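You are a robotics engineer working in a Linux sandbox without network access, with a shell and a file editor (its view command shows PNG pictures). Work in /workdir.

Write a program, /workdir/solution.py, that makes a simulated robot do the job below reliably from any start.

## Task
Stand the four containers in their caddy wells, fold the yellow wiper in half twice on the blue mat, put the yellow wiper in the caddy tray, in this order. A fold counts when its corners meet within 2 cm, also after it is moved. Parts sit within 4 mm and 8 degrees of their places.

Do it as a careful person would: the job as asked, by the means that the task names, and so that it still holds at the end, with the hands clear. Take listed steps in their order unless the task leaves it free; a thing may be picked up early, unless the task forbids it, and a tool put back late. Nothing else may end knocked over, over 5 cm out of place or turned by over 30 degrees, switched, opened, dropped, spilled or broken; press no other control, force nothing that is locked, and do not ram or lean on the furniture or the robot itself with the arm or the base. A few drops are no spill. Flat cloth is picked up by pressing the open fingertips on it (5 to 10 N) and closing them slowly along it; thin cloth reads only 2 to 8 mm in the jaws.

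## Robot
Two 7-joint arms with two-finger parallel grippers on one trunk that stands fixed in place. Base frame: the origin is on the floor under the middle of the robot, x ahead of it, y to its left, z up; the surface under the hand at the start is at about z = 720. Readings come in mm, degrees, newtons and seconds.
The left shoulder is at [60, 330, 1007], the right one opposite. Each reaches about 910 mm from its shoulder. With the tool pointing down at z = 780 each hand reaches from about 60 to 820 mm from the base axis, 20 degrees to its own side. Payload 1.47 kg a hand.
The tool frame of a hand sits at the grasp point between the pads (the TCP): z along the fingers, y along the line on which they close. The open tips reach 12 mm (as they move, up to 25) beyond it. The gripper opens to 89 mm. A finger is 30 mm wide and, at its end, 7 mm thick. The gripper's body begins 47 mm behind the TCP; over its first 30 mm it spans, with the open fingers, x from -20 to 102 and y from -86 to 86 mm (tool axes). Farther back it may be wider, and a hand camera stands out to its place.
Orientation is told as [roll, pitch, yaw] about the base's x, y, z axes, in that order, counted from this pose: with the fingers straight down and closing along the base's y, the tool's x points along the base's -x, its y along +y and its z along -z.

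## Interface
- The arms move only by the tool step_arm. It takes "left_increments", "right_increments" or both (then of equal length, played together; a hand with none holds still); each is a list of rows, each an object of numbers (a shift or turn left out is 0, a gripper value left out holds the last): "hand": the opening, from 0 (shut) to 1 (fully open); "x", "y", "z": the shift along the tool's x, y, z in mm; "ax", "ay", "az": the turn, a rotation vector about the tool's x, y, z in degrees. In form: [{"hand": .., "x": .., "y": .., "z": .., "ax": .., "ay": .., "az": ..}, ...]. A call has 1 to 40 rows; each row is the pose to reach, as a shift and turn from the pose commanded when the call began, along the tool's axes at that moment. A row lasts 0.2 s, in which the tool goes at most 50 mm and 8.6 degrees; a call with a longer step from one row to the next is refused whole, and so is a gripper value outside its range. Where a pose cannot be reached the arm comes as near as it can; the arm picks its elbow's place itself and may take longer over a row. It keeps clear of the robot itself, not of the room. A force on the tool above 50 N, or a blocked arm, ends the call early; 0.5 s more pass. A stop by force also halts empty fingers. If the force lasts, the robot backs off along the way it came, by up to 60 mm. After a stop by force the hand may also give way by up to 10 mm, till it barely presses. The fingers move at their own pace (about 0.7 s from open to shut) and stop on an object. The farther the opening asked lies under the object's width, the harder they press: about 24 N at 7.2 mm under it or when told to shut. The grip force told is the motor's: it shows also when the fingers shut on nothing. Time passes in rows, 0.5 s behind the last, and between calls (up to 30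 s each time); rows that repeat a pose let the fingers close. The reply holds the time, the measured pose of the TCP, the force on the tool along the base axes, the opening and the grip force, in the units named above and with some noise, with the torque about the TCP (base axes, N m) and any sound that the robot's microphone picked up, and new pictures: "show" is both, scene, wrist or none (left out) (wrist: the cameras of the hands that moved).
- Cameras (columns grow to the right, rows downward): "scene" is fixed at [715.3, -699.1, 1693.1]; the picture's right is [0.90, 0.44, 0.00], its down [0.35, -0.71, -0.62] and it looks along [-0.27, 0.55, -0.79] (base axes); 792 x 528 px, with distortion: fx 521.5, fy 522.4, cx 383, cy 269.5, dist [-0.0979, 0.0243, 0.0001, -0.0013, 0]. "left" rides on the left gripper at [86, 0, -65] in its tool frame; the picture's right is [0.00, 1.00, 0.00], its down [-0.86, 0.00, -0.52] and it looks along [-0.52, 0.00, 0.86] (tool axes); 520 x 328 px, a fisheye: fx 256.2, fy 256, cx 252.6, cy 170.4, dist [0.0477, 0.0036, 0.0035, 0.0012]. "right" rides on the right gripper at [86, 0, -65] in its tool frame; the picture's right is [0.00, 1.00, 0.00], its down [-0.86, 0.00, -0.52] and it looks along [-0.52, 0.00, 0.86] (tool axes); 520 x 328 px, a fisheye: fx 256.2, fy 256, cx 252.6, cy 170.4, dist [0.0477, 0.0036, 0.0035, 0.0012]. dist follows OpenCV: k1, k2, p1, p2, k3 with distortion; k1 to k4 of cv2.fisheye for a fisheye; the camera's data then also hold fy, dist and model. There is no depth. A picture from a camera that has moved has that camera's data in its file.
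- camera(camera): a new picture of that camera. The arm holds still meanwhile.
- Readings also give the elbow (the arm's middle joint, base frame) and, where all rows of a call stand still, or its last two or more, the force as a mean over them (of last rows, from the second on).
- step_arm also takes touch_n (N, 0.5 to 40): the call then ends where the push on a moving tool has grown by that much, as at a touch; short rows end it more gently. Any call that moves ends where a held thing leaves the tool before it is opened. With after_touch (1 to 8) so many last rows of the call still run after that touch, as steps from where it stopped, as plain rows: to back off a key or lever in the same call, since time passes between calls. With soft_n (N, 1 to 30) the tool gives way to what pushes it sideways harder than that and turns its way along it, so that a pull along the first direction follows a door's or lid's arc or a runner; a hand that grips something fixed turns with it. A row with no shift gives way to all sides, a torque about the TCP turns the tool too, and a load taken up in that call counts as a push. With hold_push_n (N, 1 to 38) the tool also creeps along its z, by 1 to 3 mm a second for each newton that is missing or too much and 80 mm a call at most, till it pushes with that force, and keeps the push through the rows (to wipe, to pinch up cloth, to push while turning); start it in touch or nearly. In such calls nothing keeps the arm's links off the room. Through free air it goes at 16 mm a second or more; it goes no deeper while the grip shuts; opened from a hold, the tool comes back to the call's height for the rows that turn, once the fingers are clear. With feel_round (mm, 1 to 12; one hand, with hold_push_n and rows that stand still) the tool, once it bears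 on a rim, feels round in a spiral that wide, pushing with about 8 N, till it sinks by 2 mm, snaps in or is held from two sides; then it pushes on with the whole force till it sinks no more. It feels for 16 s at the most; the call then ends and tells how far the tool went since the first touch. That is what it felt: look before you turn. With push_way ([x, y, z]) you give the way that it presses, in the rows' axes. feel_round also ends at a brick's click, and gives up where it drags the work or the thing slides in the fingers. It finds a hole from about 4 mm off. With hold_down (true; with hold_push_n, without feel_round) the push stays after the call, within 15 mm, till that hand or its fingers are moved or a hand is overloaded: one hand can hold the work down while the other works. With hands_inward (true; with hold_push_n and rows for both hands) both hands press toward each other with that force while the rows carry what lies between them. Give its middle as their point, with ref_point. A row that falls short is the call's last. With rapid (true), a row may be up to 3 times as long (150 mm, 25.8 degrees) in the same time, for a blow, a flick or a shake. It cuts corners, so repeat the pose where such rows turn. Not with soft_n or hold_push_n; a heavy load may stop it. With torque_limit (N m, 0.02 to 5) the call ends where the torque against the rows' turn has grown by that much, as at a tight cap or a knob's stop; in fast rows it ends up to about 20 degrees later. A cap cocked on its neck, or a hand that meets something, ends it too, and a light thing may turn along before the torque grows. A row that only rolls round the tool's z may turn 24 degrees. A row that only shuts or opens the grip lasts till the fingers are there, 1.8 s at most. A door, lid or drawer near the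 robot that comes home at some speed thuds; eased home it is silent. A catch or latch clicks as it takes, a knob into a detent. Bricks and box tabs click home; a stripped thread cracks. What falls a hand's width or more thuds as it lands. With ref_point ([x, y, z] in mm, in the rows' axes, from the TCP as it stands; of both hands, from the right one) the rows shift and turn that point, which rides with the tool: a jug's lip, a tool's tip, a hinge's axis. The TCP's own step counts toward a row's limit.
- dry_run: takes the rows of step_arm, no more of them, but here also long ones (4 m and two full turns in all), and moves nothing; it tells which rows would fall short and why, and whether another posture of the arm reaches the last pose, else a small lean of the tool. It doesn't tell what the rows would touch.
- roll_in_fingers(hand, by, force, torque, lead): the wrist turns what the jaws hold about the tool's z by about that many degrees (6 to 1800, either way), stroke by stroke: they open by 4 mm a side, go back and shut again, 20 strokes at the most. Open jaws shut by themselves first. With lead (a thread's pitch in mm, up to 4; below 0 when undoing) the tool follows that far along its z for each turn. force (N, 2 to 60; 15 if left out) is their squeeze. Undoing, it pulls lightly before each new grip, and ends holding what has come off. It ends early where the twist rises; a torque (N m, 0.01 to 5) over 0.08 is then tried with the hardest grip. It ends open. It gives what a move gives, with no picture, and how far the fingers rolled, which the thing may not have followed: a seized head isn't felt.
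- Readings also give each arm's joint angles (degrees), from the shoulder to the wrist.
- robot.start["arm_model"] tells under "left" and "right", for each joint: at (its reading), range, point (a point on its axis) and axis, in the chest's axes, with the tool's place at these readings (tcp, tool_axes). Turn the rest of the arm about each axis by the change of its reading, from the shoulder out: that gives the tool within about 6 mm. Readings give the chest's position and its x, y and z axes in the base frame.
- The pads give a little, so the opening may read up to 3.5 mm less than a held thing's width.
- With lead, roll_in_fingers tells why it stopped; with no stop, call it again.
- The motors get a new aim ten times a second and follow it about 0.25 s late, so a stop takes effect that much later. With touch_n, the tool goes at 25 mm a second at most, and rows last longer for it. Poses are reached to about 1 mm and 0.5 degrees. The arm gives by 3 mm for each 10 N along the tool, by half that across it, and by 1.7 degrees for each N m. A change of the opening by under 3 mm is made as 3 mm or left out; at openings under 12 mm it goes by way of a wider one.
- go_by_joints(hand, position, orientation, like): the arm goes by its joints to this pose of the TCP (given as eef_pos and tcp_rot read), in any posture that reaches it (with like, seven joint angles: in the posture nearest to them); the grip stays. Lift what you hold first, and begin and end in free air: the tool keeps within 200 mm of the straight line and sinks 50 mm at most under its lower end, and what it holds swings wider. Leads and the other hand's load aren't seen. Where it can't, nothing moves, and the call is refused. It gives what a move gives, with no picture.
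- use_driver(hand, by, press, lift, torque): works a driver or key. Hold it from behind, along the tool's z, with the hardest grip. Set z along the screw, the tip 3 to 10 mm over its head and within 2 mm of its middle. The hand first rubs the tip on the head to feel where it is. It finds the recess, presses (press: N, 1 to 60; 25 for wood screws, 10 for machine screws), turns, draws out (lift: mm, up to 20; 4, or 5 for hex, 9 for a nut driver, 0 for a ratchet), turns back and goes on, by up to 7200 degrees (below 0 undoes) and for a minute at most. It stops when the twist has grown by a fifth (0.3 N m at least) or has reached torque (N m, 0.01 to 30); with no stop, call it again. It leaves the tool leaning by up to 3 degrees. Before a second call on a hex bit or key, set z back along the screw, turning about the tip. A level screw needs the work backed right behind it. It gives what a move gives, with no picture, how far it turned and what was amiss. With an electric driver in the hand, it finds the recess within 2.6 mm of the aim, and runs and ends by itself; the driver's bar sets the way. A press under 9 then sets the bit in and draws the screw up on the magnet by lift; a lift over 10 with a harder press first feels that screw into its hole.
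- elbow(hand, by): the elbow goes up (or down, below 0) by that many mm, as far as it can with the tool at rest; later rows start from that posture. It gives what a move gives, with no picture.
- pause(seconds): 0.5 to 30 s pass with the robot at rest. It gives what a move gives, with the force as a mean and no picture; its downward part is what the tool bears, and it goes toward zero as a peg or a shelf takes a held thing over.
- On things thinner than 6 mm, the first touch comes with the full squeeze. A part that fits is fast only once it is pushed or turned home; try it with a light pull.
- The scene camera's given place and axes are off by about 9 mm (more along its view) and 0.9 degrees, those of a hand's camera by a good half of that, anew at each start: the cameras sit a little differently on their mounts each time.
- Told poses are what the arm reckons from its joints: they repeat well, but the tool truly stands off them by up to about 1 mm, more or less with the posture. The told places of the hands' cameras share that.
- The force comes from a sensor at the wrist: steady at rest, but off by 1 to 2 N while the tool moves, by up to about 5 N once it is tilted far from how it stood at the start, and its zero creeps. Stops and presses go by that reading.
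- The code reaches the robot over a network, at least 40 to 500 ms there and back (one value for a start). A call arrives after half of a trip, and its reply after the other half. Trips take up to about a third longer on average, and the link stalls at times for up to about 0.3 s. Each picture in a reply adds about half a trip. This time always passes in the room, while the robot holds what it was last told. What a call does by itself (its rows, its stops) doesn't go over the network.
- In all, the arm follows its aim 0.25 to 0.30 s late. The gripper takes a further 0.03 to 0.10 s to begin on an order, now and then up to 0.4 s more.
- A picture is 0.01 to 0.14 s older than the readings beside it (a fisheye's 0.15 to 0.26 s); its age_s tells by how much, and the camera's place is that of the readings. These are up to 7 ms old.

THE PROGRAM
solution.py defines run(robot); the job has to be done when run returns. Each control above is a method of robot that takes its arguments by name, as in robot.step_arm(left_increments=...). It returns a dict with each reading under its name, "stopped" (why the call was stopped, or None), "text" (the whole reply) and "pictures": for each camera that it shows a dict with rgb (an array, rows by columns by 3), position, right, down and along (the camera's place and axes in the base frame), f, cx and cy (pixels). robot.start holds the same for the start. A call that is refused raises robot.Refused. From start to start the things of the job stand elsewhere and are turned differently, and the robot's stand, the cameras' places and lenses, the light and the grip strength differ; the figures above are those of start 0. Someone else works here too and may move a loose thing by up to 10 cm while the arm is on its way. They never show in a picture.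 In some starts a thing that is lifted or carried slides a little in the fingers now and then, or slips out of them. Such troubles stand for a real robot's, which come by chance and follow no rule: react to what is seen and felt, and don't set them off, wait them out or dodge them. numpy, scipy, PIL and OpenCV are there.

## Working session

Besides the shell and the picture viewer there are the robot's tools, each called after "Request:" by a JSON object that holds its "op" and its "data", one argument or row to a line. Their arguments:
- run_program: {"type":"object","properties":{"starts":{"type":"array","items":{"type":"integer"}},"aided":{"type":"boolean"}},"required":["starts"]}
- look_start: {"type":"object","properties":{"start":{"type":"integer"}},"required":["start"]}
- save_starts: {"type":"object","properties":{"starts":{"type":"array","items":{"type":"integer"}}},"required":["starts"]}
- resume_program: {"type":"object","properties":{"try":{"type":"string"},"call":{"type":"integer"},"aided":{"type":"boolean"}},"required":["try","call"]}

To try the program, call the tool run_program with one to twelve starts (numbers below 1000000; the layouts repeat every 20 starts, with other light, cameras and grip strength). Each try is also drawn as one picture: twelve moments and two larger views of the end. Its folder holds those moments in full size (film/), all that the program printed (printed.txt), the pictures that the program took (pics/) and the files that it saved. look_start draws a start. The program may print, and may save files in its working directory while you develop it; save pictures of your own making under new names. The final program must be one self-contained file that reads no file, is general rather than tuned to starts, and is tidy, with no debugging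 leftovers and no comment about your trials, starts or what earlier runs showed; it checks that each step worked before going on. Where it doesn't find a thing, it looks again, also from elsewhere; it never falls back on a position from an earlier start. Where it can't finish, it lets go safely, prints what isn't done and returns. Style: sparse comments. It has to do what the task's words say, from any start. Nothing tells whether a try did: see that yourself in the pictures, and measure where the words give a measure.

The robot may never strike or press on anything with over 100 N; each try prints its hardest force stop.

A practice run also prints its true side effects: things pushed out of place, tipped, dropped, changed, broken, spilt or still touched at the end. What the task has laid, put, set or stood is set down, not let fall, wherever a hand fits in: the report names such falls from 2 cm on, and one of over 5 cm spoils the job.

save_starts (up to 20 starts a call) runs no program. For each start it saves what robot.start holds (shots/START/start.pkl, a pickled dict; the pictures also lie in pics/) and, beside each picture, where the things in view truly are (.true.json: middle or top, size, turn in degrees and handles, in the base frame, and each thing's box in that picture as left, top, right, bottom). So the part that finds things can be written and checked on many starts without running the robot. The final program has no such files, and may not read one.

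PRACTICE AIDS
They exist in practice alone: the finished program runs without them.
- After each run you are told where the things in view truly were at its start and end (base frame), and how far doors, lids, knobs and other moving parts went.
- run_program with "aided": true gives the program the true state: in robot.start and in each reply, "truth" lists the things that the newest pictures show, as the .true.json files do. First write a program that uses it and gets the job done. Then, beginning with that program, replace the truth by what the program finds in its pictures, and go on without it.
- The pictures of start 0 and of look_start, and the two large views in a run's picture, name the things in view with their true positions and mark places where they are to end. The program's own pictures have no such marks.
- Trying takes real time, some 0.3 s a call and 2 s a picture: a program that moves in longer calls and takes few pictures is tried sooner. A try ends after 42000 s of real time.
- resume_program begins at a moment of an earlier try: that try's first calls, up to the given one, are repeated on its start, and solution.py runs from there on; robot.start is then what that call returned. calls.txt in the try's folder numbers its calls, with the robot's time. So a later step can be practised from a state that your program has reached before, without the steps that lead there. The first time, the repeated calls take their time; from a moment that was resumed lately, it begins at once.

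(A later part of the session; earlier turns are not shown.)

Request:
{"op": "run_program", "data": {
  "starts": [20,26,27,29,30,32,33,34,35,36,38,39],
  "aided": true
}}

```text
start 20: the program ran to its end; ended at 1424 s after 693 calls; force stops 0; side effects: wk wiper is still touched; picture: runs/138_start20/film.png
truly, at the start (base frame, mm): rinse bottle middle [641.0, 405.0, 790.0], turned -30.0 degrees; swab canister middle [596.0, 254.0, 773.0], turned 19.0 degrees; duster can middle [476.0, 356.0, 782.0], turned 165.0 degrees; lens fluid vial middle [564.0, 187.0, 764.0], turned -22.0 degrees; yellow wiper middle [467.0, 45.0, 735.0], its own corners [[489.0, 86.0, 721.0], [565.0, 67.0, 740.0], [402.0, -49.0, 721.0], [407.0, 104.0, 721.0]], 30% lying open; blue mat top [480.0, 20.0, 720.0], turned -90.0 degrees; caddy tray top [420.0, -290.0, 724.0], turned -90.0 degrees; wipe-down caddy middle [456.0, -290.0, 737.0], turned -90.0 degrees; laser line leaflet middle [791.0, 0.0, 853.0], turned 90.0 degrees
truly, at the end (base frame, mm): rinse bottle middle [573.0, -124.0, 794.0], turned -26.0 degrees; swab canister middle [646.0, -286.0, 777.0], turned -25.0 degrees; duster can middle [621.0, -232.0, 786.0], turned -170.0 degrees; lens fluid vial middle [599.0, -182.0, 768.0], turned -11.0 degrees; yellow wiper middle [540.0, 281.0, 729.0], its own corners [[585.0, 438.0, 732.0], [637.0, 232.0, 744.0], [453.0, 214.0, 721.0], [372.0, 276.0, 721.0]], 48% lying open; blue mat top [480.0, 20.0, 720.0], turned -90.0 degrees; caddy tray top [479.0, -256.0, 724.0], turned -66.0 degrees; beam shield middle [920.0, 305.0, 775.0], turned 180.0 degrees; laser tube middle [968.0, 401.0, 745.0], turned -90.0 degrees; beam shield middle [970.0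, 305.0, 775.0], turned 180.0 degrees; wipe-down caddy middle [512.0, -242.0, 737.0], turned -66.0 degrees
Taking the wiper anew, since the wiper lies in a bundle.
Taking the wiper anew, since the wiper cannot be taken where it lies.

start 26: the program ran to its end; ended at 1404 s after 700 calls; force stops 0; side effects: wk wiper is still touched; picture: runs/138_start26/film.png
truly, at the start (base frame, mm): rinse bottle middle [402.0, 107.0, 790.0], turned -30.0 degrees; swab canister middle [481.0, 242.0, 773.0], turned 169.0 degrees; duster can middle [234.0, 170.0, 782.0], turned 155.0 degrees; lens fluid vial middle [296.0, 182.0, 764.0], turned -133.0 degrees; yellow wiper middle [373.0, -86.0, 734.0], its own corners [[412.0, -49.0, 721.0], [462.0, -110.0, 733.0], [278.0, -150.0, 721.0], [330.0, -8.0, 721.0]], 30% lying open; blue mat top [430.0, -80.0, 720.0], turned -90.0 degrees; caddy tray top [370.0, -390.0, 724.0], turned -90.0 degrees; wipe-down caddy middle [406.0, -390.0, 737.0], turned -90.0 degrees; laser line leaflet middle [741.0, -100.0, 853.0], turned 90.0 degrees
truly, at the end (base frame, mm): rinse bottle middle [509.0, -307.0, 794.0], turned -30.0 degrees; swab canister middle [510.0, -486.0, 777.0], turned -129.0 degrees; duster can middle [510.0, -425.0, 786.0], turned -148.0 degrees; yellow wiper middle [531.0, 263.0, 733.0], its own corners [[429.0, 216.0, 725.0], [569.0, 80.0, 732.0], [435.0, 222.0, 721.0], [542.0, 429.0, 769.0]], 31% lying open; blue mat top [430.0, -80.0, 720.0], turned -90.0 degrees; caddy tray top [370.0, -389.0, 724.0], turned -90.0 degrees; laser line leaflet middle [741.0, -100.0, 853.0], turned 90.0 degrees; wipe-down caddy middle [406.0, -389.0, 737.0], turned -90.0 degrees; beam shield middle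 [870.0, 205.0, 775.0], turned 180.0 degrees; laser tube middle [918.0, 301.0, 745.0], turned -90.0 degrees; slide mount middle [891.0, -380.0, 756.0], turned 180.0 degrees; beam shield middle [920.0, 205.0, 775.0], turned 180.0 degrees
Taking the wiper anew, since a pleat does not come out.
Taking the wiper anew, since the wiper lies in a bundle.
Taking the wiper anew, since the wiper lies in a bundle.

start 27: the program ran to its end; ended at 1313 s after 631 calls; force stops 0; side effects: none; picture: runs/138_start27/film.png
truly, at the start (base frame, mm): rinse bottle middle [607.0, 231.0, 790.0], turned -11.0 degrees; swab canister middle [372.0, 426.0, 773.0], turned -63.0 degrees; duster can middle [385.0, 156.0, 782.0], turned -163.0 degrees; lens fluid vial middle [570.0, 149.0, 764.0], turned 13.0 degrees; yellow wiper middle [453.0, -56.0, 735.0], its own corners [[494.0, -26.0, 721.0], [547.0, -91.0, 743.0], [344.0, -120.0, 721.0], [435.0, 29.0, 721.0]], 31% lying open; blue mat top [480.0, -30.0, 720.0], turned -90.0 degrees; caddy tray top [420.0, -340.0, 724.0], turned -90.0 degrees; wipe-down caddy middle [456.0, -340.0, 737.0], turned -90.0 degrees; laser line leaflet middle [791.0, -50.0, 853.0], turned 90.0 degrees; slide mount middle [941.0, -330.0, 756.0], turned 180.0 degrees
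truly, at the end (base frame, mm): rinse bottle middle [560.0, -259.0, 794.0], turned -9.0 degrees; swab canister middle [560.0, -435.0, 777.0], turned -63.0 degrees; duster can middle [559.0, -376.0, 786.0], turned -105.0 degrees; lens fluid vial middle [561.0, -320.0, 768.0], turned -67.0 degrees; yellow wiper middle [444.0, 48.0, 725.0], its own corners [[379.0, 120.0, 721.0], [385.0, 122.0, 738.0], [370.0, 114.0, 722.0], [374.0, 116.0, 721.0]], 27% lying open; blue mat top [480.0, -30.0, 720.0], turned -90.0 degrees; caddy tray top [420.0, -340.0, 724.0], turned -90.0 degrees; wipe-down caddy middle [456.0, -340.0, 737.0], turned -90.0 degrees; laser line leaflet middle [791.0, -50.0, 853.0], turned 90.0 degrees
Taking the wiper anew, since the wiper cannot be taken where it lies.

start 29: the program ran to its end; ended at 1330 s after 674 calls; force stops 0; side effects: none; picture: runs/138_start29/film.png
truly, at the start (base frame, mm): rinse bottle middle [328.0, 243.0, 790.0], turned 29.0 degrees; swab canister middle [602.0, 323.0, 773.0], turned 162.0 degrees; duster can middle [406.0, 232.0, 782.0], turned -95.0 degrees; lens fluid vial middle [314.0, 409.0, 764.0], turned 160.0 degrees; yellow wiper middle [424.0, 18.0, 734.0], its own corners [[455.0, 95.0, 721.0], [523.0, 17.0, 737.0], [347.0, -81.0, 721.0], [370.0, 85.0, 721.0]], 31% lying open; blue mat top [480.0, 20.0, 720.0], turned -90.0 degrees; caddy tray top [420.0, -290.0, 724.0], turned -90.0 degrees; wipe-down caddy middle [456.0, -290.0, 737.0], turned -90.0 degrees; laser line leaflet middle [791.0, 0.0, 853.0], turned 90.0 degrees
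truly, at the end (base frame, mm): rinse bottle middle [560.0, -208.0, 794.0], turned 29.0 degrees; swab canister middle [559.0, -386.0, 777.0], turned 162.0 degrees; duster can middle [561.0, -326.0, 786.0], turned -34.0 degrees; lens fluid vial middle [560.0, -270.0, 768.0], turned -23.0 degrees; yellow wiper middle [533.0, 238.0, 732.0], its own corners [[591.0, 375.0, 726.0], [478.0, 115.0, 732.0], [569.0, 367.0, 725.0], [445.0, 186.0, 721.0]], 26% lying open; blue mat top [480.0, 20.0, 720.0], turned -90.0 degrees; caddy tray top [420.0, -290.0, 724.0], turned -90.0 degrees; wipe-down caddy middle [456.0, -290.0, 737.0], turned -90.0 degrees
Taking the wiper anew, since the wiper cannot be taken where it lies.
Taking the wiper anew, since the wiper cannot be taken where it lies.
Taking the wiper anew, since the wiper lies in a bundle.
Taking the wiper anew, since the wiper lies in a bundle.
Taking the wiper anew, since the wiper slipped out.
Taking the wiper anew, since the wiper lies in a bundle.
Trying again, since the wiper does not lie flat.

start 30: the program ran to its end; ended at 1400 s after 667 calls; force stops 0; side effects: wk wiper is still touched; picture: runs/138_start30/film.png
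truly, at the start (base frame, mm): rinse bottle middle [489.0, 323.0, 790.0], turned 167.0 degrees; swab canister middle [549.0, 109.0, 773.0], turned 19.0 degrees; duster can middle [368.0, 360.0, 782.0], turned -30.0 degrees; lens fluid vial middle [503.0, 161.0, 764.0], turned -130.0 degrees; yellow wiper middle [430.0, -32.0, 737.0], its own corners [[449.0, 29.0, 721.0], [531.0, -13.0, 735.0], [369.0, -139.0, 721.0], [372.0, 30.0, 721.0]], 30% lying open; blue mat top [480.0, -30.0, 720.0], turned -90.0 degrees; caddy tray top [420.0, -340.0, 724.0], turned -90.0 degrees; laser line leaflet middle [791.0, -50.0, 853.0], turned 90.0 degrees; wipe-down caddy middle [456.0, -340.0, 737.0], turned -90.0 degrees; slide mount middle [941.0, -330.0, 756.0], turned 180.0 degrees; beam shield middle [920.0, 255.0, 775.0], turned 180.0 degrees; cradle mount middle [1003.0, -330.0, 758.0], turned 90.0 degrees
truly, at the end (base frame, mm): rinse bottle middle [560.0, -260.0, 794.0], turned -133.0 degrees; swab canister middle [559.0, -438.0, 777.0], turned 19.0 degrees; duster can middle [559.0, -378.0, 786.0], turned -30.0 degrees; lens fluid vial middle [560.0, -322.0, 768.0], turned -128.0 degrees; yellow wiper middle [514.0, 44.0, 726.0], its own corners [[563.0, -97.0, 738.0], [671.0, 7.0, 727.0], [421.0, 149.0, 722.0], [337.0, 3.0, 721.0]], 64% lying open; blue mat top [480.0, -30.0, 720.0], turned -90.0 degrees; caddy tray top [420.0, -341.0, 724.0], turned -90.0 degrees; laser line leaflet middle [791.0, -50.0, 853.0], turned 90.0 degrees; wipe-down caddy middle [456.0, -341.0, 737.0], turned -90.0 degrees; slide mount middle [941.0, -330.0, 756.0], turned 180.0 degrees

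start 32: the program ran to its end; ended at 1431 s after 629 calls; force stops 0; side effects: wk wiper is still touched; picture: runs/138_start32/film.png
truly, at the start (base frame, mm): rinse bottle middle [627.0, 77.0, 790.0], turned -165.0 degrees; swab canister middle [665.0, 244.0, 773.0], turned -160.0 degrees; duster can middle [514.0, 211.0, 782.0], turned -150.0 degrees; lens fluid vial middle [526.0, 380.0, 764.0], turned -162.0 degrees; yellow wiper middle [501.0, -25.0, 735.0], its own corners [[545.0, 47.0, 721.0], [588.0, -50.0, 729.0], [402.0, -99.0, 722.0], [487.0, 52.0, 722.0]], 29% lying open; blue mat top [580.0, -80.0, 720.0], turned -90.0 degrees; caddy tray top [520.0, -390.0, 724.0], turned -90.0 degrees; wipe-down caddy middle [556.0, -390.0, 737.0], turned -90.0 degrees; laser line leaflet middle [891.0, -100.0, 853.0], turned 90.0 degrees
truly, at the end (base frame, mm): rinse bottle middle [661.0, -308.0, 794.0], turned -166.0 degrees; swab canister middle [660.0, -485.0, 777.0], turned -160.0 degrees; duster can middle [661.0, -426.0, 786.0], turned -150.0 degrees; lens fluid vial middle [661.0, -368.0, 768.0], turned 17.0 degrees; yellow wiper middle [630.0, 54.0, 728.0], its own corners [[560.0, 2.0, 722.0], [745.0, 209.0, 751.0], [494.0, 101.0, 722.0], [641.0, -115.0, 745.0]], 45% lying open; blue mat top [580.0, -80.0, 720.0], turned -90.0 degrees; caddy tray top [520.0, -390.0, 724.0], turned -90.0 degrees; laser line leaflet middle [891.0, -100.0, 853.0], turned 90.0 degrees; wipe-down caddy middle [556.0, -390.0, 737.0], turned -90.0 degrees; beam shield middle [1020.0, 205.0, 775.0], turned 180.0 degrees; laser tube middle [1068.0, 301.0, 745.0], turned -90.0 degrees
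Taking the wiper anew, since the wiper cannot be taken where it lies.
Taking the wiper anew, since the wiper cannot be taken where it lies.
Taking the wiper anew, since the wiper cannot be taken where it lies.
Taking the wiper anew, since the wiper lies in a bundle.

start 33: the program ran to its end; ended at 1409 s after 664 calls; force stops 1, the hardest at 50 N; side effects: wk wiper is still touched; picture: runs/138_start33/film.png
truly, at the start (base frame, mm): rinse bottle middle [541.0, 324.0, 790.0], turned 76.0 degrees; swab canister middle [665.0, 438.0, 773.0], turned 163.0 degrees; duster can middle [573.0, 107.0, 782.0], turned 47.0 degrees; lens fluid vial middle [525.0, 190.0, 764.0], turned 122.0 degrees; yellow wiper middle [642.0, -35.0, 736.0], its own corners [[656.0, 39.0, 721.0], [734.0, -16.0, 743.0], [582.0, -142.0, 721.0], [589.0, 25.0, 721.0]], 29% lying open; blue mat top [630.0, -30.0, 720.0], turned -90.0 degrees; caddy tray top [570.0, -340.0, 724.0], turned -90.0 degrees; wipe-down caddy middle [606.0, -340.0, 737.0], turned -90.0 degrees
truly, at the end (base frame, mm): rinse bottle middle [711.0, -258.0, 794.0], turned 76.0 degrees; swab canister middle [710.0, -437.0, 777.0], turned 163.0 degrees; duster can middle [710.0, -377.0, 786.0], turned 46.0 degrees; lens fluid vial middle [710.0, -322.0, 768.0], turned 122.0 degrees; yellow wiper middle [684.0, 237.0, 728.0], its own corners [[485.0, 250.0, 737.0], [688.0, 310.0, 752.0], [811.0, 112.0, 722.0], [707.0, 336.0, 745.0]], 39% lying open; blue mat top [630.0, -30.0, 720.0], turned -90.0 degrees; caddy tray top [570.0, -340.0, 724.0], turned -90.0 degrees; beam shield middle [1070.0, 255.0, 775.0], turned 180.0 degrees; wipe-down caddy middle [606.0, -340.0, 737.0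], turned -90.0 degrees; laser tube middle [1118.0, 351.0, 745.0], turned -90.0 degrees; beam shield middle [1120.0, 255.0, 775.0], turned 180.0 degrees
Taking the wiper anew, since the wiper cannot be taken where it lies.
Taking the wiper anew, since the wiper cannot be taken where it lies.
Taking the wiper anew, since the wiper lies in a bundle.
Taking the wiper anew, since the wiper cannot be taken where it lies.

start 34: the program ran to its end; ended at 1258 s after 583 calls; force stops 0; side effects: none; picture: runs/138_start34/film.png
truly, at the start (base frame, mm): rinse bottle middle [330.0, 550.0, 790.0], turned 102.0 degrees; swab canister middle [303.0, 318.0, 773.0], turned -148.0 degrees; duster can middle [529.0, 470.0, 782.0], turned -180.0 degrees; lens fluid vial middle [405.0, 590.0, 764.0], turned -7.0 degrees; yellow wiper middle [399.0, 60.0, 734.0], its own corners [[440.0, 83.0, 721.0], [490.0, 24.0, 740.0], [284.0, 4.0, 721.0], [403.0, 140.0, 721.0]], 29% lying open; blue mat top [430.0, 70.0, 720.0], turned -90.0 degrees; caddy tray top [370.0, -240.0, 724.0], turned -90.0 degrees; laser line leaflet middle [741.0, 50.0, 853.0], turned 90.0 degrees; wipe-down caddy middle [406.0, -240.0, 737.0], turned -90.0 degrees
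truly, at the end (base frame, mm): rinse bottle middle [510.0, -157.0, 794.0], turned 102.0 degrees; swab canister middle [511.0, -337.0, 777.0], turned -149.0 degrees; duster can middle [510.0, -276.0, 786.0], turned -180.0 degrees; lens fluid vial middle [510.0, -220.0, 768.0], turned 167.0 degrees; yellow wiper middle [370.0, -246.0, 733.0], its own corners [[311.0, -169.0, 725.0], [348.0, -180.0, 731.0], [309.0, -168.0, 734.0], [305.0, -168.0, 734.0]], 26% lying open; blue mat top [430.0, 70.0, 720.0], turned -90.0 degrees; caddy tray top [370.0, -240.0, 724.0], turned -90.0 degrees; wipe-down caddy middle [406.0, -240.0, 737.0], turned -90.0 degrees; post holder middle [650.0, -800.0, 943.0], turned -110.0 degrees
Done.

start 35: the program ran to its end; ended at 36 s after 27 calls; force stops 0; side effects: none; picture: runs/138_start35/film.png
truly, at the start (base frame, mm): rinse bottle middle [551.0, 261.0, 790.0], turned 93.0 degrees; swab canister middle [402.0, 114.0, 773.0], turned -44.0 degrees; duster can middle [542.0, 188.0, 782.0], turned -153.0 degrees; lens fluid vial middle [307.0, 248.0, 764.0], turned 148.0 degrees; yellow wiper middle [467.0, -33.0, 734.0], its own corners [[512.0, 5.0, 721.0], [570.0, -52.0, 736.0], [359.0, -89.0, 722.0], [457.0, 53.0, 721.0]], 31% lying open; blue mat top [480.0, -30.0, 720.0], turned -90.0 degrees; caddy tray top [420.0, -340.0, 724.0], turned -90.0 degrees; wipe-down caddy middle [456.0, -340.0, 737.0], turned -90.0 degrees; laser line leaflet middle [791.0, -50.0, 853.0], turned 90.0 degrees
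truly, at the end (base frame, mm): rinse bottle middle [551.0, 261.0, 790.0], turned 93.0 degrees; swab canister middle [402.0, 114.0, 773.0], turned -44.0 degrees; duster can middle [542.0, 188.0, 782.0], turned -153.0 degrees; lens fluid vial middle [307.0, 248.0, 764.0], turned 148.0 degrees; yellow wiper middle [467.0, -33.0, 734.0], its own corners [[512.0, 5.0, 721.0], [570.0, -52.0, 736.0], [359.0, -89.0, 722.0], [457.0, 53.0, 721.0]], 31% lying open; blue mat top [480.0, -30.0, 720.0], turned -90.0 degrees; caddy tray top [420.0, -340.0, 724.0], turned -90.0 degrees; wipe-down caddy middle [456.0, -340.0, 737.0], turned -90.0 degrees
Looking again, since the caddy was not found.
Looking again, since the caddy was not found.
Looking again, since the caddy was not found.
Looking again, since the caddy was not found.
Giving up, since the mat and the caddy were not found.
Not done: the lens fluid vial does not stand in its well; the swab canister does not stand in its well; the duster can does not stand in its well; the rinse bottle does not stand in its well; the wiper does not lie folded in the tray.

start 36: the program ran to its end; ended at 1402 s after 727 calls; force stops 0; side effects: wk wiper is still touched; picture: runs/138_start36/film.png
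truly, at the start (base frame, mm): rinse bottle middle [340.0, 244.0, 790.0], turned -40.0 degrees; swab canister middle [326.0, 451.0, 773.0], turned 107.0 degrees; duster can middle [446.0, 393.0, 782.0], turned -52.0 degrees; lens fluid vial middle [314.0, 178.0, 764.0], turned -99.0 degrees; yellow wiper middle [390.0, 19.0, 735.0], its own corners [[428.0, 70.0, 721.0], [482.0, 17.0, 740.0], [315.0, -55.0, 721.0], [341.0, 88.0, 721.0]], 29% lying open; blue mat top [430.0, 20.0, 720.0], turned -90.0 degrees; caddy tray top [370.0, -290.0, 724.0], turned -90.0 degrees; wipe-down caddy middle [406.0, -290.0, 737.0], turned -90.0 degrees; laser line leaflet middle [741.0, 0.0, 853.0], turned 90.0 degrees; beam shield middle [870.0, 305.0, 775.0], turned 180.0 degrees; beam shield middle [920.0, 305.0, 775.0], turned 180.0 degrees; laser tube middle [918.0, 401.0, 745.0], turned -90.0 degrees
truly, at the end (base frame, mm): rinse bottle middle [509.0, -209.0, 794.0], turned -40.0 degrees; swab canister middle [511.0, -387.0, 777.0], turned 107.0 degrees; duster can middle [511.0, -328.0, 786.0], turned -53.0 degrees; lens fluid vial middle [510.0, -272.0, 768.0], turned -99.0 degrees; yellow wiper middle [514.0, 321.0, 728.0], its own corners [[399.0, 291.0, 723.0], [525.0, 488.0, 761.0], [381.0, 300.0, 726.0], [625.0, 155.0, 734.0]], 44% lying open; blue mat top [430.0, 20.0, 720.0], turned -90.0 degrees; caddy tray top [370.0, -291.0, 724.0], turned -90.0 degrees; laser line leaflet middle [741.0, 0.0, 853.0], turned 90.0 degrees; wipe-down caddy middle [406.0, -291.0, 737.0], turned -90.0 degrees; beam shield middle [870.0, 305.0, 775.0], turned 180.0 degrees; laser tube middle [918.0, 401.0, 745.0], turned -90.0 degrees; beam shield middle [920.0, 305.0, 775.0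], turned 180.0 degrees
Taking the wiper anew, since the wiper slipped out.
Taking the wiper anew, since the wiper lies in a bundle.
Taking the wiper anew, since the wiper cannot be taken where it lies.

start 38: the program ran to its end; ended at 1264 s after 663 calls; force stops 0; side effects: none; picture: runs/138_start38/film.png
truly, at the start (base frame, mm): rinse bottle middle [529.0, 176.0, 790.0], turned 44.0 degrees; swab canister middle [480.0, 388.0, 773.0], turned -3.0 degrees; duster can middle [272.0, 334.0, 782.0], turned -44.0 degrees; lens fluid vial middle [305.0, 150.0, 764.0], turned 95.0 degrees; yellow wiper middle [376.0, -117.0, 736.0], its own corners [[411.0, -73.0, 721.0], [469.0, -144.0, 736.0], [277.0, -194.0, 721.0], [353.0, -42.0, 721.0]], 29% lying open; blue mat top [430.0, -80.0, 720.0], turned -90.0 degrees; caddy tray top [370.0, -390.0, 724.0], turned -90.0 degrees; laser line leaflet middle [741.0, -100.0, 853.0], turned 90.0 degrees; wipe-down caddy middle [406.0, -390.0, 737.0], turned -90.0 degrees; slide mount middle [891.0, -380.0, 756.0], turned 180.0 degrees
truly, at the end (base frame, mm): rinse bottle middle [483.0, -180.0, 794.0], turned 72.0 degrees; swab canister middle [567.0, -336.0, 777.0], turned 59.0 degrees; duster can middle [539.0, -284.0, 786.0], turned 122.0 degrees; lens fluid vial middle [513.0, -235.0, 768.0], turned 123.0 degrees; yellow wiper middle [399.0, -318.0, 732.0], its own corners [[316.0, -263.0, 725.0], [327.0, -255.0, 728.0], [318.0, -261.0, 731.0], [319.0, -260.0, 727.0]], 23% lying open; blue mat top [430.0, -80.0, 720.0], turned -90.0 degrees; caddy tray top [398.0, -318.0, 724.0], turned -62.0 degrees; wipe-down caddy middle [430.0, -301.0, 737.0], turned -62.0 degrees

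start 39: the program ran to its end; ended at 1444 s after 738 calls; force stops 0; side effects: wk wiper is still touched; picture: runs/138_start39/film.png
truly, at the start (base frame, mm): rinse bottle middle [611.0, 225.0, 790.0], turned 47.0 degrees; swab canister middle [396.0, 7.0, 773.0], turned -69.0 degrees; duster can middle [412.0, 257.0, 782.0], turned 147.0 degrees; lens fluid vial middle [278.0, 313.0, 764.0], turned -142.0 degrees; yellow wiper middle [387.0, -151.0, 736.0], its own corners [[418.0, -104.0, 721.0], [475.0, -167.0, 734.0], [302.0, -249.0, 721.0], [351.0, -72.0, 721.0]], 30% lying open; blue mat top [430.0, -130.0, 720.0], turned -90.0 degrees; caddy tray top [370.0, -440.0, 724.0], turned -90.0 degrees; wipe-down caddy middle [406.0, -440.0, 737.0], turned -90.0 degrees; laser line leaflet middle [741.0, -150.0, 853.0], turned 90.0 degrees
truly, at the end (base frame, mm): rinse bottle middle [510.0, -359.0, 794.0], turned 46.0 degrees; swab canister middle [508.0, -537.0, 777.0], turned -66.0 degrees; duster can middle [509.0, -478.0, 786.0], turned 147.0 degrees; lens fluid vial middle [510.0, -421.0, 768.0], turned 33.0 degrees; yellow wiper middle [516.0, 44.0, 728.0], its own corners [[380.0, 84.0, 729.0], [523.0, -111.0, 723.0], [408.0, 69.0, 727.0], [593.0, 165.0, 757.0]], 44% lying open; blue mat top [430.0, -130.0, 720.0], turned -90.0 degrees; caddy tray top [369.0, -441.0, 724.0], turned -90.0 degrees; laser line leaflet middle [746.0, -148.0, 853.0], turned 91.0 degrees; wipe-down caddy middle [405.0, -441.0, 737.0], turned -90.0 degrees; laser tube middle [918.0, 251.0, 745.0], turned -90.0 degrees; beam shield middle [870.0, 155.0, 775.0], turned 180.0 degrees; beam shield middle [920.0, 155.0, 775.0], turned 180.0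 degrees
Taking the wiper anew, since the wiper lies in a bundle.
```

```bash
cd /workdir; python3 dev/sum.py 138 | sed 's/<stopped in row 1 [^>]*>//g; s/ pinched v[0-9]* \[\[.*//; s/heel.* true/true/' | cut -c1-700
```

```text
== 20: !(the swab canister did not go into its well ) seated 4 t394 near274
 | l q0.0 c0:54 w3.6 | b55 !(the wiper lies in a bundle 438.50) | l q1.3 c2:3 w2.8 | b72 r q0.9 c0:2 w2.4 g393 | b79 l q1.3 c1:2 w2.4 g242 | m292/287/271 w8.0,2.8 | m291/294/294 FLAT t633
 w2.4,2.4 strip flaw 1.7 [[-147,0,7],[147,-2,4],[150,1,2],[-149,1,1]] 7 w6.4,4.1
  P [149.5 149. ] stagger 5.50 true ([[-1,-1,1,1],[-1,0,-1,2],[9,1,2,4]],8)
  M v89 fan 4.70 curl 2.25 true ([[-1,-1,1,1],[-1,0,-1,2],[9,1,2,4]],8)
  P [149.  148.5] stagger 5.50 true ([[-1,-1,1,1],[-1,0,-1,2],[9,1,2,4]],8) w3.2
  P [145.5 146.5] stagger 5.50 true ([[-1,-1,1,0],[-1,-2,0,3],[15,5,6,7]],10)
  M v93 fan 5.74 curl 4.46 true ([[-1,-1,1,0],[-1,-2,0,3],[15,5,6,7]],10) PASSED 1 REDO 759.10
 | l q0.5 c0:2 w6.9 w2.4 | b62 r q0.7 c2:1 w3.2 g369 | b57 l q1.3 c3:3 w2.4 g254 | m293/276/272 w2.8,2.8 | m290/293/293 FLAT t965
 w2.4,2.4 strip flaw 3.1 [[149,0,1],[-148,-1,1],[-149,1,3],[149,0,3]] 4.50 w5.2,3.2  w6.0,4.3
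  P [148.  149.5] stagger 8.50 true ([[3,-2,-4,3],[0,12,-4,-8],[2,8,5,1]],22)
  M v104 fan 23.03 curl 3.22 true ([[3,-2,-4,3],[0,12,-4,-8],[2,8,5,1]],22) REDO 1080.10
 | l q0.5 c0:6 w2.8 | b68 r q1.2 c0:2 w2.8 g383 | b79 l q1.2 c3:3 w3.2 g243 | b71 !(the wiper cannot be taken where it lies 1242.20) | l q0.5 c2:4 w9.7 w3.6 | b64 r q0.9 c1:3 w8.8 w2.8 g212 | b102 l q1.3 c0:2 w2.8 g231 | RESULT timeup
== 26: !(the swab canister slipped ) seated 4 t216 near224
 | l q0.0 c0:43 w4.8 | b70 r q0.1 c2:3 w3.7 g247 | b94 l q1.2 c1:1 w2.2 g257 | m291/278/270 w2.2,5.2 | m293/293/292 FLAT t403
 w2.2,2.2 strip flaw 4.5 [[148,2,1],[147,1,3],[-145,-1,16],[-150,-1,2]] 7 w4.1,4.1
  P [151. 147.] stagger 3.50 true ([[4,-2,-6,5],[10,-8,-1,-1],[1,1,26,5]],29)
  M v53 fan 14.03 curl 20.15 true ([[4,-2,-6,5],[10,-8,-1,-1],[1,1,26,5]],29)
  M v55 fan 11.73 curl 16.03 true ([[1,-4,-1,3],[10,-8,-1,-1],[1,1,18,5]],20)
  M v57 fan 13.80 curl 15.78 true ([[1,-4,-1,3],[10,-8,-1,-1],[1,1,18,5]],20) REDO 516.00
 | l q0.5 c2:5 w3.0 | b63 r q0.4 c0:4 w1.9 w3.3 g359 | b81 l q1.3 c1:2 w2.2 g241 | b61 r q0.0 c0:3 w3.7 g241 | b65 r q0.1 c0:6 w7.8 w3.3 g223 | b66 r q0.3 c0:13 w3.7 g220 | b81 l q0.4 c1:8 w4.1 g216 | !(a pleat does not come out 878.10) | l q0.5 c1:2 w6.7 w7.0 w6.7 | b75 r q0.5 c3:3 w3.0 g338 | b81 l q1.2 c0:1 w2.2 g252 | b64 r q0.5 c1:7 w1.9 g227 | b43 | b55 !(the wiper lies in a bundle 1156.30) | l q0.5 c1:7 w1.9 w1.5 w8.9 | b49 !(the wiper lies in a bundle 1247.00) | l q0.6 c3:4 w1.9 w1.9 w3.3 | b61 r q0.5 c1:1 w1.9 w1.9 w9.6 g335 | RESULT timeup
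== 27: <stopped in row 8 (right hand): the held thing left the tool; the commanded pose is now the measured on> !(a move ended early (stopped in row 8 (right hand): the held ) !(the duster can slipped ) <left hand : row 5 (row 5: the arm is stretched; short by 8.0 mm and 0.0 degrees) [[549, 109, 834, 135,> seated 4 t396 near274
 | l q0.0 c0:46 w10.7 | b82 r q1.3 c2:3 w2.7 g318 | b80 l q1.3 c1:1 w2.3 g240 | m288/274/277 w2.3,6.3 | m292/294/294 FLAT t574
 w2.3,2.3 strip flaw 3.1 [[149,1,1],[147,0,3],[-146,-1,14],[-149,0,1]] 4.50 w5.7,4.0
  P [150.5 148.5] stagger 5.50 true ([[2,0,-4,2],[-1,-2,0,3],[2,1,19,4]],18)
  M v68 fan 6.72 curl 14.52 true ([[2,0,-4,2],[-1,-2,0,3],[2,1,19,4]],18)
  M v70 fan 6.74 curl 14.40 true ([[2,-1,-3,2],[-1,-2,-1,3],[2,1,18,4]],17)
  M v72 fan 6.69 curl 14.02 true ([[2,-1,-3,1],[-1,-2,0,3],[2,1,17,4]],16)
  P [149.5 148.5] stagger 4.50 true ([[2,-1,-3,1],[-1,-2,0,3],[2,1,17,4]],16) w2.7
  P [142.5 143.5] stagger 6.00 true ([[3,2,-5,1],[0,-2,0,3],[7,5,21,8]],17)
  M v76 fan 4.68 curl 13.83 true ([[3,2,-5,1],[0,-2,0,3],[7,5,21,8]],17) PASSED 1 REDO 739.60
 | l q0.5 c0:2 w2.7 | b68 r q1.3 c0:3 w2.1 g380 | b81 l q1.3 c1:2 w2.1 g263 | b63 r q0.0 c0:5 w3.6 g243 | b67 !(the wiper cannot be taken where it lies 937.40) | l q0.5 c2:4 w2.3 | b57 r q0.6 c1:6 w5.7 w5.7 w6.3 g211 | b114 r q1.3 c1:1 w2.3 g236 | b121 l q1.1 c0:1 w2.3 g257 | m290/256/235 w2.3,5.7 | m291/289/289 FLAT t1220
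 w2.3,2.7 strip flaw 2.2 [[149,1,2],[-143,1,12],[-151,-3,1],[145,1,1]] 7 w8.4,3.6
  P [152.5 148. ] stagger 6.50 true ([[0,-3,2,1],[-3,-9,8,4],[1,18,2,1]],23)
  M v98 fan 20.36 curl 15.35 true ([[0,-3,2,1],[-3,-9,8,4],[1,18,2,1]],23) REDO 1312.80
 | RESULT timeup
== 29: !(the duster can did not go into its well ) seated 4 t255 near274
 | l q0.0 c0:34 w4.9 | b67 r q1.2 c1:1 w2.3 g230 | b59 l q0.3 c0:86 w7.5 w6.4 g233 | b54 | b88 l q1.3 c3:2 w2.3 g393 | b84 !(the wiper cannot be taken where it lies 477.60) | l q1.3 c2:2 w2.9 | b61 r q0.6 c1:4 w2.3 g245 | b70 l q0.5 c3:3 w6.7 w6.4 w3.2 g348 | b66 !(the wiper cannot be taken where it lies 667.60) | l q1.3 c2:2 w2.9 | b48 !(the wiper lies in a bundle 729.60) | l q0.5 c0:128 w7.2 w8.4 w11.6 | b45 !(the wiper lies in a bundle 817.10) | l q0.7 c2:7 w2.3 | b70 r q0.6 c3:66 w6.7 w8.7 w0.9 <stopped in row 19 (right hand): the held thing left the tool; the commanded pose is now the measured o> !(the wiper slipped out 921.40) | l q0.9 c3:95 w8.1 w4.9 w6.4 | b80 r q0.5 c2:7 w5.2 w4.9 g
== 30: !(the rinse bottle is not where it was seen ) seated 4 t247 near268
 | l q0.0 c3:25 w4.8 | b80 r q1.2 c1:4 w2.4 g259 | b74 l q1.2 c2:1 w2.4 g249 | b111 r q1.3 c3:3 w2.4 g252 | m290/253/243 w5.6,2.9 | m294/291/289 FLAT t487
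 w4.0,2.9 w2.9,2.9 strip flaw 2.9 [[-150,1,1],[145,-2,4],[150,-3,10],[-145,4,1]] 7 w11.2,5.6  w11.2,4.5  w10.9,6.7
  P [162. 155.] stagger 19.50 true ([[8,-5,-5,1],[11,15,-3,-23],[1,1,1,1]],39) REDO 642.50
 | l q0.5 c2:7 w4.5 w6.1 w6.7 | b81 r q0.9 c2:51 w3.5 g242 | b95 l q1.3 c2:1 w2.4 g315 | b58 r q0.8 c1:4 w5.6 w6.7 w4.8 g378 | b86 r q1.3 c1:3 w2.4 g250 | m291/283/268 w2.4,6.1 | m288/292/290 FLAT t1036
 w2.4,6.1 w2.9,2.9 strip flaw 6.7 [[-153,0,5],[-143,2,3],[151,-2,3],[144,0,1]] 4.50 w4.5,5.6
  P [152.5 150.5] stagger 10.50 true ([[4,-3,-1,0],[3,-11,2,7],[9,4,1,3]],18)
  M v77 fan 20.99 curl 9.37 true ([[4,-3,-1,0],[3,-11,2,7],[9,4,1,3]],18) REDO 1147.60
 | l q0.5 c2:4 w1.9 w5.1 w2.4 | b72 r q0.9 c2:135 w2.4 g241 | b52 | b85 l q1.1 c1:2 w2.4 g309 | b98 r q1.3 c0:3 w3.2 g227 | RESULT timeup
== 32: seated 4 t322 near374
 | l q0.0 c3:15 w3.5 | b65 r q1.3 c2:2 w2.5 g270 | m290/268/152 w4.5,4.5 | m291/290/291 FLAT t477
 w2.5,2.5 strip flaw 3.6 [[148,1,1],[-149,1,1],[-147,0,6],[147,-2,3]] 7 w4.8,4.0
  P [150.5 152.5] stagger 11.00 true ([[-4,5,4,-6],[1,1,-5,3],[2,3,7,1]],14)
  M v59 fan 9.64 curl 1.00 true ([[-4,5,4,-6],[1,1,-5,3],[2,3,7,1]],14)
  P [150. 153.] stagger 12.00 true ([[-4,5,4,-6],[1,1,-5,3],[2,3,7,1]],14) w4.5
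  P [147. 143.] stagger 4.50 true ([[-2,6,-3,0],[1,4,-6,2],[7,7,16,5]],16)
  M v63 fan 3.75 curl -1.39 true ([[-2,6,-3,0],[1,4,-6,2],[7,7,16,5]],16) PASSED 1 REDO 630.10
 | r q0.5 c1:2 w2.5 | b72 l q1.3 c0:2 w2.5 g383 | b77 !(the wiper cannot be taken where it lies 723.10) | l q1.3 c1:2 w3.5 | b65 r q0.5 c2:6 w3.2 g240 | b64 !(the wiper cannot be taken where it lies 843.50) | l q0.4 c0:3 w4.5 w4.5 w5.2 | b58 r q0.6 c2:2 w2.5 g359 | b75 l q1.3 c1:2 w2.5 g254 | b58 r q0.1 c2:7 w2.8 g244 | b57 !(the wiper cannot be taken where it lies 1094.50) | l q0.7 c0:3 w2.5 | b56 r q1.0 c3:106 w6.8 w3.2 g271 | b44 | b43 !(the wiper lies in a bundle 1256.30) | l q0.4 c0:12 w2.8 | b60 r q1.3 c3:1 w3.5 g237 | b110 l q0.2 c1:27 w2.5 g366 | RESULT timeup
== 33: seated 4 t256 near424
 | l q0.0 c0:16 w10.5 | b68 !(the wiper cannot be taken where it lies 302.10) | l q1.3 c3:5 w2.3 | b76 r q0.7 c0:1 w5.7 w5.2 w6.7 g228 | b53 | b73 r q0.9 c0:10 w3.1 g288 | b78 l q1.3 c0:1 w3.1 g325 | b60 !(the wiper cannot be taken where it lies 580.00) | l q1.2 c3:41 w7.6 w8.0 w8.0 | b53 !(the wiper lies in a bundle 664.10) | l q0.8 c1:5 w1.7 w2.3 | b100 r q0.8 c3:1 w2.3 g382 | b79 l q1.2 c2:1 w8.4 w7.6 w4.8 g223 | b56 !(the wiper cannot be taken where it lies 858.10) | l q0.5 c1:4 w3.1 | b69 r q1.1 c0:2 w2.7 g232 | b78 l q1.3 c3:3 w3.6 g245 | m284/255/182 w2.3,4.8 | m290/290/292 FLAT t1063
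 w2.3,2.3 strip flaw 3.0 [[-142,-4,21],[-150,2,1],[147,2,1],[146,1,3]] 4.50 w5.7,3.6
  P [160.5 148.5] stagger 10.50 true ([[-3,2,1,0],[-10,29,-10,-9],[21,1,5,3]],45)
  M v78 fan 41.93 curl 12.63 true ([[-3,2,1,0],[-10,29,-10,-9],[21,1,5,3]],45) REDO 1155.10
 | l q0.5 c3:18 w2.3 | b63 r q0.6 c3:87 w8.0 w7.1 w8.0 g248 | b55 | b57 r q0.6 c2:9 w2.7 g376 | b86 l q1.2 c3:3 w2.3 g258 | RESULT timeup
== 34: seated 4 t253 near225
 | l q0.0 c3:75 w4.1 | b73 r q0.8 c1:2 w2.4 g308 | b95 l q1.3 c0:3 w2.4 g246 | m289/283/286 FLAT t402
 w2.4,2.4 strip flaw 3.9 [[150,-1,1],[-149,0,1],[-147,1,2],[146,-1,3]] 7 <stopped in row 6 (left hand): the held thing left the tool; the commanded pose is now the measured one> w4.8,3.6
  P [149.  148.5] stagger 5.50 true ([[-2,1,4,-3],[1,3,0,-4],[1,2,4,1]],8)
  M v54 fan 4.70 curl 0.22 true ([[-2,1,4,-3],[1,3,0,-4],[1,2,4,1]],8)
  P [149. 149.] stagger 5.50 true ([[-2,1,4,-3],[1,3,0,-4],[1,2,4,1]],8) w4.3
  P [144. 142.] stagger 3.00 true ([[0,0,1,-1],[0,1,2,-3],[6,7,9,5]],6)
  M v58 fan 6.56 curl 3.43 true ([[0,0,1,-1],[0,1,2,-3],[6,7,9,5]],6) PASSED 1 REDO 540.40
 | l q0.5 c0:2 w4.8 w2.4 | b70 r q1.3 c0:2 w2.4 g230 | b77 l q1.1 c3:3 w2.9 g242 | m286/232/222 w4.3,4.3 | m288/290/289 FLAT t761
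 w2.4,4.3 w2.9,2.9 strip flaw 4.9 [[-149,-6,6],[-145,1,8],[151,2,1],[144,3,4]] 4.50 w5.3,6.0
  P [152.5 149. ] stagger 8.50 true ([[-1,2,3,-4],[3,5,5,-13],[9,8,2,2]],20)
  M v71 fan 21.86 curl 5.68 true ([[-1,2,3,-4],[3,5,5,-13],[9,8,2,2]],20) REDO 879.80
 | l q0.5 c0:6 w3.6 | b62 r q0.4 c2:5 w2.4 g380 | b85 l q1.3 c1:1 w2.4 g251 | m291/277/284 w2.4,4.8 | m292/292/291 FLAT t1079
 w2.4,2.4 strip flaw 2.8 [[147,-2,4],[148,-1,5],[-147,3,3],[-148,0,3]] 7 w7.9,8.4
  P [148. 147.] stagger 6.50 true ([[9,-42,17,16],[7,-23,6,11],[1,5,7,7]],67)
  M v83 fan 6.83 curl 6.27 true ([[9,-42,17,16],[7,-23,6,11],[1,5,7,7]],67)
  M v85 fan 6.86 curl 3.63 true ([[9,-42,17,16],[7,-23,6,11],[1,5,5,5]],67)
  P [148.5 147.5] stagger 6.00 true ([[8,-42,17,16],[7,-24,6,11],[1,5,5,5]],67) w4.3
  P [151.5 151.5] stagger 5.00 true ([[6,-24,8,10],[5,-19,6,9],[5,11,14,14]],45)
  M v89 fan 4.82 curl 9.86 true ([[6,-24,8,10],[5,-19,6,9],[5,11,14,14]],45) PASSED 3 RESULT True 1257.80
== 35: RESULT False 35.50
== 36: seated 4 t218 near224
 | l q0.0 c0:36 w7.8 | b69 r q1.3 c2:2 w3.0 g289 | b65 l q1.3 c1:1 w2.2 g251 | m289/280/271 w2.2,5.5 | m293/293/293 FLAT t401
 w2.2,2.2 strip flaw 3.1 [[148,2,1],[147,1,3],[-145,-2,15],[-150,-1,3]] 7 w4.8,3.7
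  P [152. 152.] stagger 15.00 true ([[6,-1,-3,-2],[1,-16,3,12],[1,3,18,5]],28)
  M v55 fan 19.24 curl 12.08 true ([[6,-1,-3,-2],[1,-16,3,12],[1,3,18,5]],28) REDO 484.40
 | l q0.5 c0:9 w3.7 | b69 r q1.2 c0:1 w3.3 g224 | b76 l q0.2 c2:13 w1.9 w3.0 g253 | b81 l q1.3 c1:1 w6.3 w2.2 g234 | b105 r q1.1 c2:7 w3.0 g228 | m285/209/144 w6.3,5.5 | l q1.1 c2:5 w3.0 | b62 r q0.5 c0:3 w3.3 g385 | b87 l q1.2 c3:3 w1.9 w1.9 w1.9 !(the wiper slipped out 891.90) | l q0.6 c0:82 w4.4 w8.1 w5.2 | b47 !(the wiper lies in a bundle 971.80) | l q0.9 c3:2 w1.9 w1.9 w4.4 | b59 !(the wiper cannot be taken where it lies 1046.90) | l q0.7 c3:2 w1.9 w1.9 w5.2 | b60 r q0.1 c1:6 w1.5 w2.2 g339 | b84 l q0.6 c0:1 w3.3 g237 | b57 r q0.0 c1:4 w3.3 g234 | b57 r q0.6 c3:6 w6.7 g181 | b55 | b87 l q1.1 c1:2 w8.5 w2.2 g367 | RESULT timeup
== 38: <stopped in row 6 (right hand): the held thing left the tool; the commanded pose is now the measured on> !(a move ended early (stopped in row 6 (right hand): the held ) !(the duster can did not go into its well ) !(the swab canister did not go into its well ) !(the swab canister is not in the fingers ) !(the swab canister is not in the fingers ) !(the swab canister is not in the fingers ) !(the swab canister is not in the fingers ) !(the swab canister is not in the fingers ) !(the duster can is not where it was seen ) <stopped in row 22 (right hand): the held thing left the tool; the commanded pose is now the measured o> !(a move ended early (stopped in row 22 (right hand): the held) 
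 | l q0.0 c3:11 w3.6 | b66 r q1.1 c2:2 w2.3 g271 | b108 l q1.3 c1:2 w0.0 w2.3 g244 | b99 r q1.3 c0:1 w2.3 g232 | b114 l q1.3 c3:32 w2.6 g246 | b102 r q1.2 c2:1 w2.3 g206 | b128 l q1.3 c1:3 w2.3 g254 | m289/268/268 w2.3,2.3 | m289/290/293 FLAT t1129
 w2.6,2.6 strip flaw 2.6 [[149,0,4],[146,-2,5],[-147,1,4],[-149,1,1]] 7 w5.6,4.0
  P [151.5 146.5] stagger 5.00 true ([[3,-5,1,1],[10,-8,-1,-1],[1,3,8,2]],20)
  M v127 fan 13.11 curl 5.81 true ([[3,-5,1,1],[10,-8,-1,-1],[1,3,8,2]],20)
  P [151.5 147. ] stagger 5.50 true ([[3,-5,1,1],[10,-8,-1,-1],[1,3,8,2]],20) w5.0
  P [140.5 142.5] stagger 5.00 true ([[1,-3,1,1],[5,-8,2,1],[5,8,11,7]],14)
  M v131 fan 14.97 curl 6.54 true ([[1,-3,1,1],[5,-8,2,1],[5,8,11,7]],14) PASSED 1 REDO 1263.70
 | RESULT timeup
== 39: !(the lens fluid vial did not go into its well ) seated 4 t228 near225
 | l q0.0 c3:12 w5.2 | b78 r q1.2 c1:4 w2.4 g368 | b84 l q1.3 c2:3 w2.8 g253 | b65 r q0.5 c3:34 w5.6 g211 | b55 | b68 r q0.6 c3:3 w2.4 g248 | b61 l q0.0 c2:14 w7.3 w10.1 g265 | m288/272/267 w2.8,5.6 | m286/290/290 FLAT t596
 w2.4,2.4 strip flaw 3.1 [[-150,-3,1],[145,2,5],[148,-1,9],[-144,2,4]] 4.50 w8.0,3.8
  P [152.5 149.5] stagger 6.50 true ([[2,0,-2,0],[7,3,-2,-9],[2,2,2,9]],18)
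  M v63 fan 19.37 curl 6.71 true ([[2,0,-2,0],[7,3,-2,-9],[2,2,2,9]],18) REDO 669.60
 | l q0.5 c2:2 w5.2 w2.4 | b54 !(the wiper lies in a bundle 729.20) | l q1.3 c1:1 w3.1 | b73 r q0.9 c3:1 w2.8 g257 | b101 l q1.3 c0:2 w2.8 g241 | b107 r q1.2 c1:2 w2.4 g244 | b107 l q1.2 c2:5 w2.4 g243 | m288/255/206 w2.8,5.6 | m290/291/291 FLAT t1015
 w2.4,2.4 strip flaw 3.5 [[-151,-3,5],[-145,1,7],[150,1,8],[145,1,3]] 7 w8.4,6.6
  P [149.  147.5] stagger 4.00 true ([[0,-3,3,0],[4,-6,0,2],[13,14,1,3]],15)
  M v82 fan 11.57 curl 10.55 true ([[0,-3,3,0],[4,-6,0,2],[13,14,1,3]],15)
  M v84 fan 12.36 curl 8.32 true ([[0,-3,2,0],[4,-6,0,2],[11,12,1,3]],13)
  P [149.5 147. ] stagger 5.00 true ([[0,-3,2,0],[4,-6,0,2],[11,12,1,3]],13) w4.9
  P [141.5 138.5] stagger 6.50 true ([[-1,-6,6,2],[5,-6,0,1],[18,18,6,8]],18)
  M v88 fan 9.44 curl 9.64 true ([[-1,-6,6,2],[5,-6,0,1],[18,18,6,8]],18) PASSED 2 REDO 1161.70
 | r q0.5 c3:1 w2.4 | b76 l q1.1 c0:64 w5.6 w6.6 w6.3 g239 | b83 r q1.1 c0:21 w2.8 g280 | b44 | b68 l q0.9 c3:45 w7.3 w2.8 g217 | b118 r q0.9 c1:26 w2.8 g330 | RESULT timeup
```

```bash
cd /workdir; wc -l src/*.py solution.py; cat mk.sh; cat dev/m2.py; nproc
```

```text
   281 src/p1_base.py
   387 src/p2_vision.py
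   535 src/p3_bench.py
   624 src/p4_cloth.py
  1957 solution.py
  3784 total
#!/bin/sh
cd /workdir; cat src/p*.py dev/dbg.py "$@" > solution.py; python3 -m py_compile solution.py
SPREAD_ROUNDS, FOLD_TRIES, FOLDS_WANTED, TIME_CAP, VARIANTS = 24, 14, 3, 1400, [4.5, 7]
_run = run
def run(robot):
    try:
        _run(robot)
    except TimeUp:
        note("RESULT timeup")
    except Exception as t:
        import traceback; note("CRASH", traceback.format_exc()[-900:])
    note("wall", time.time() - _D["t0"])
2
```

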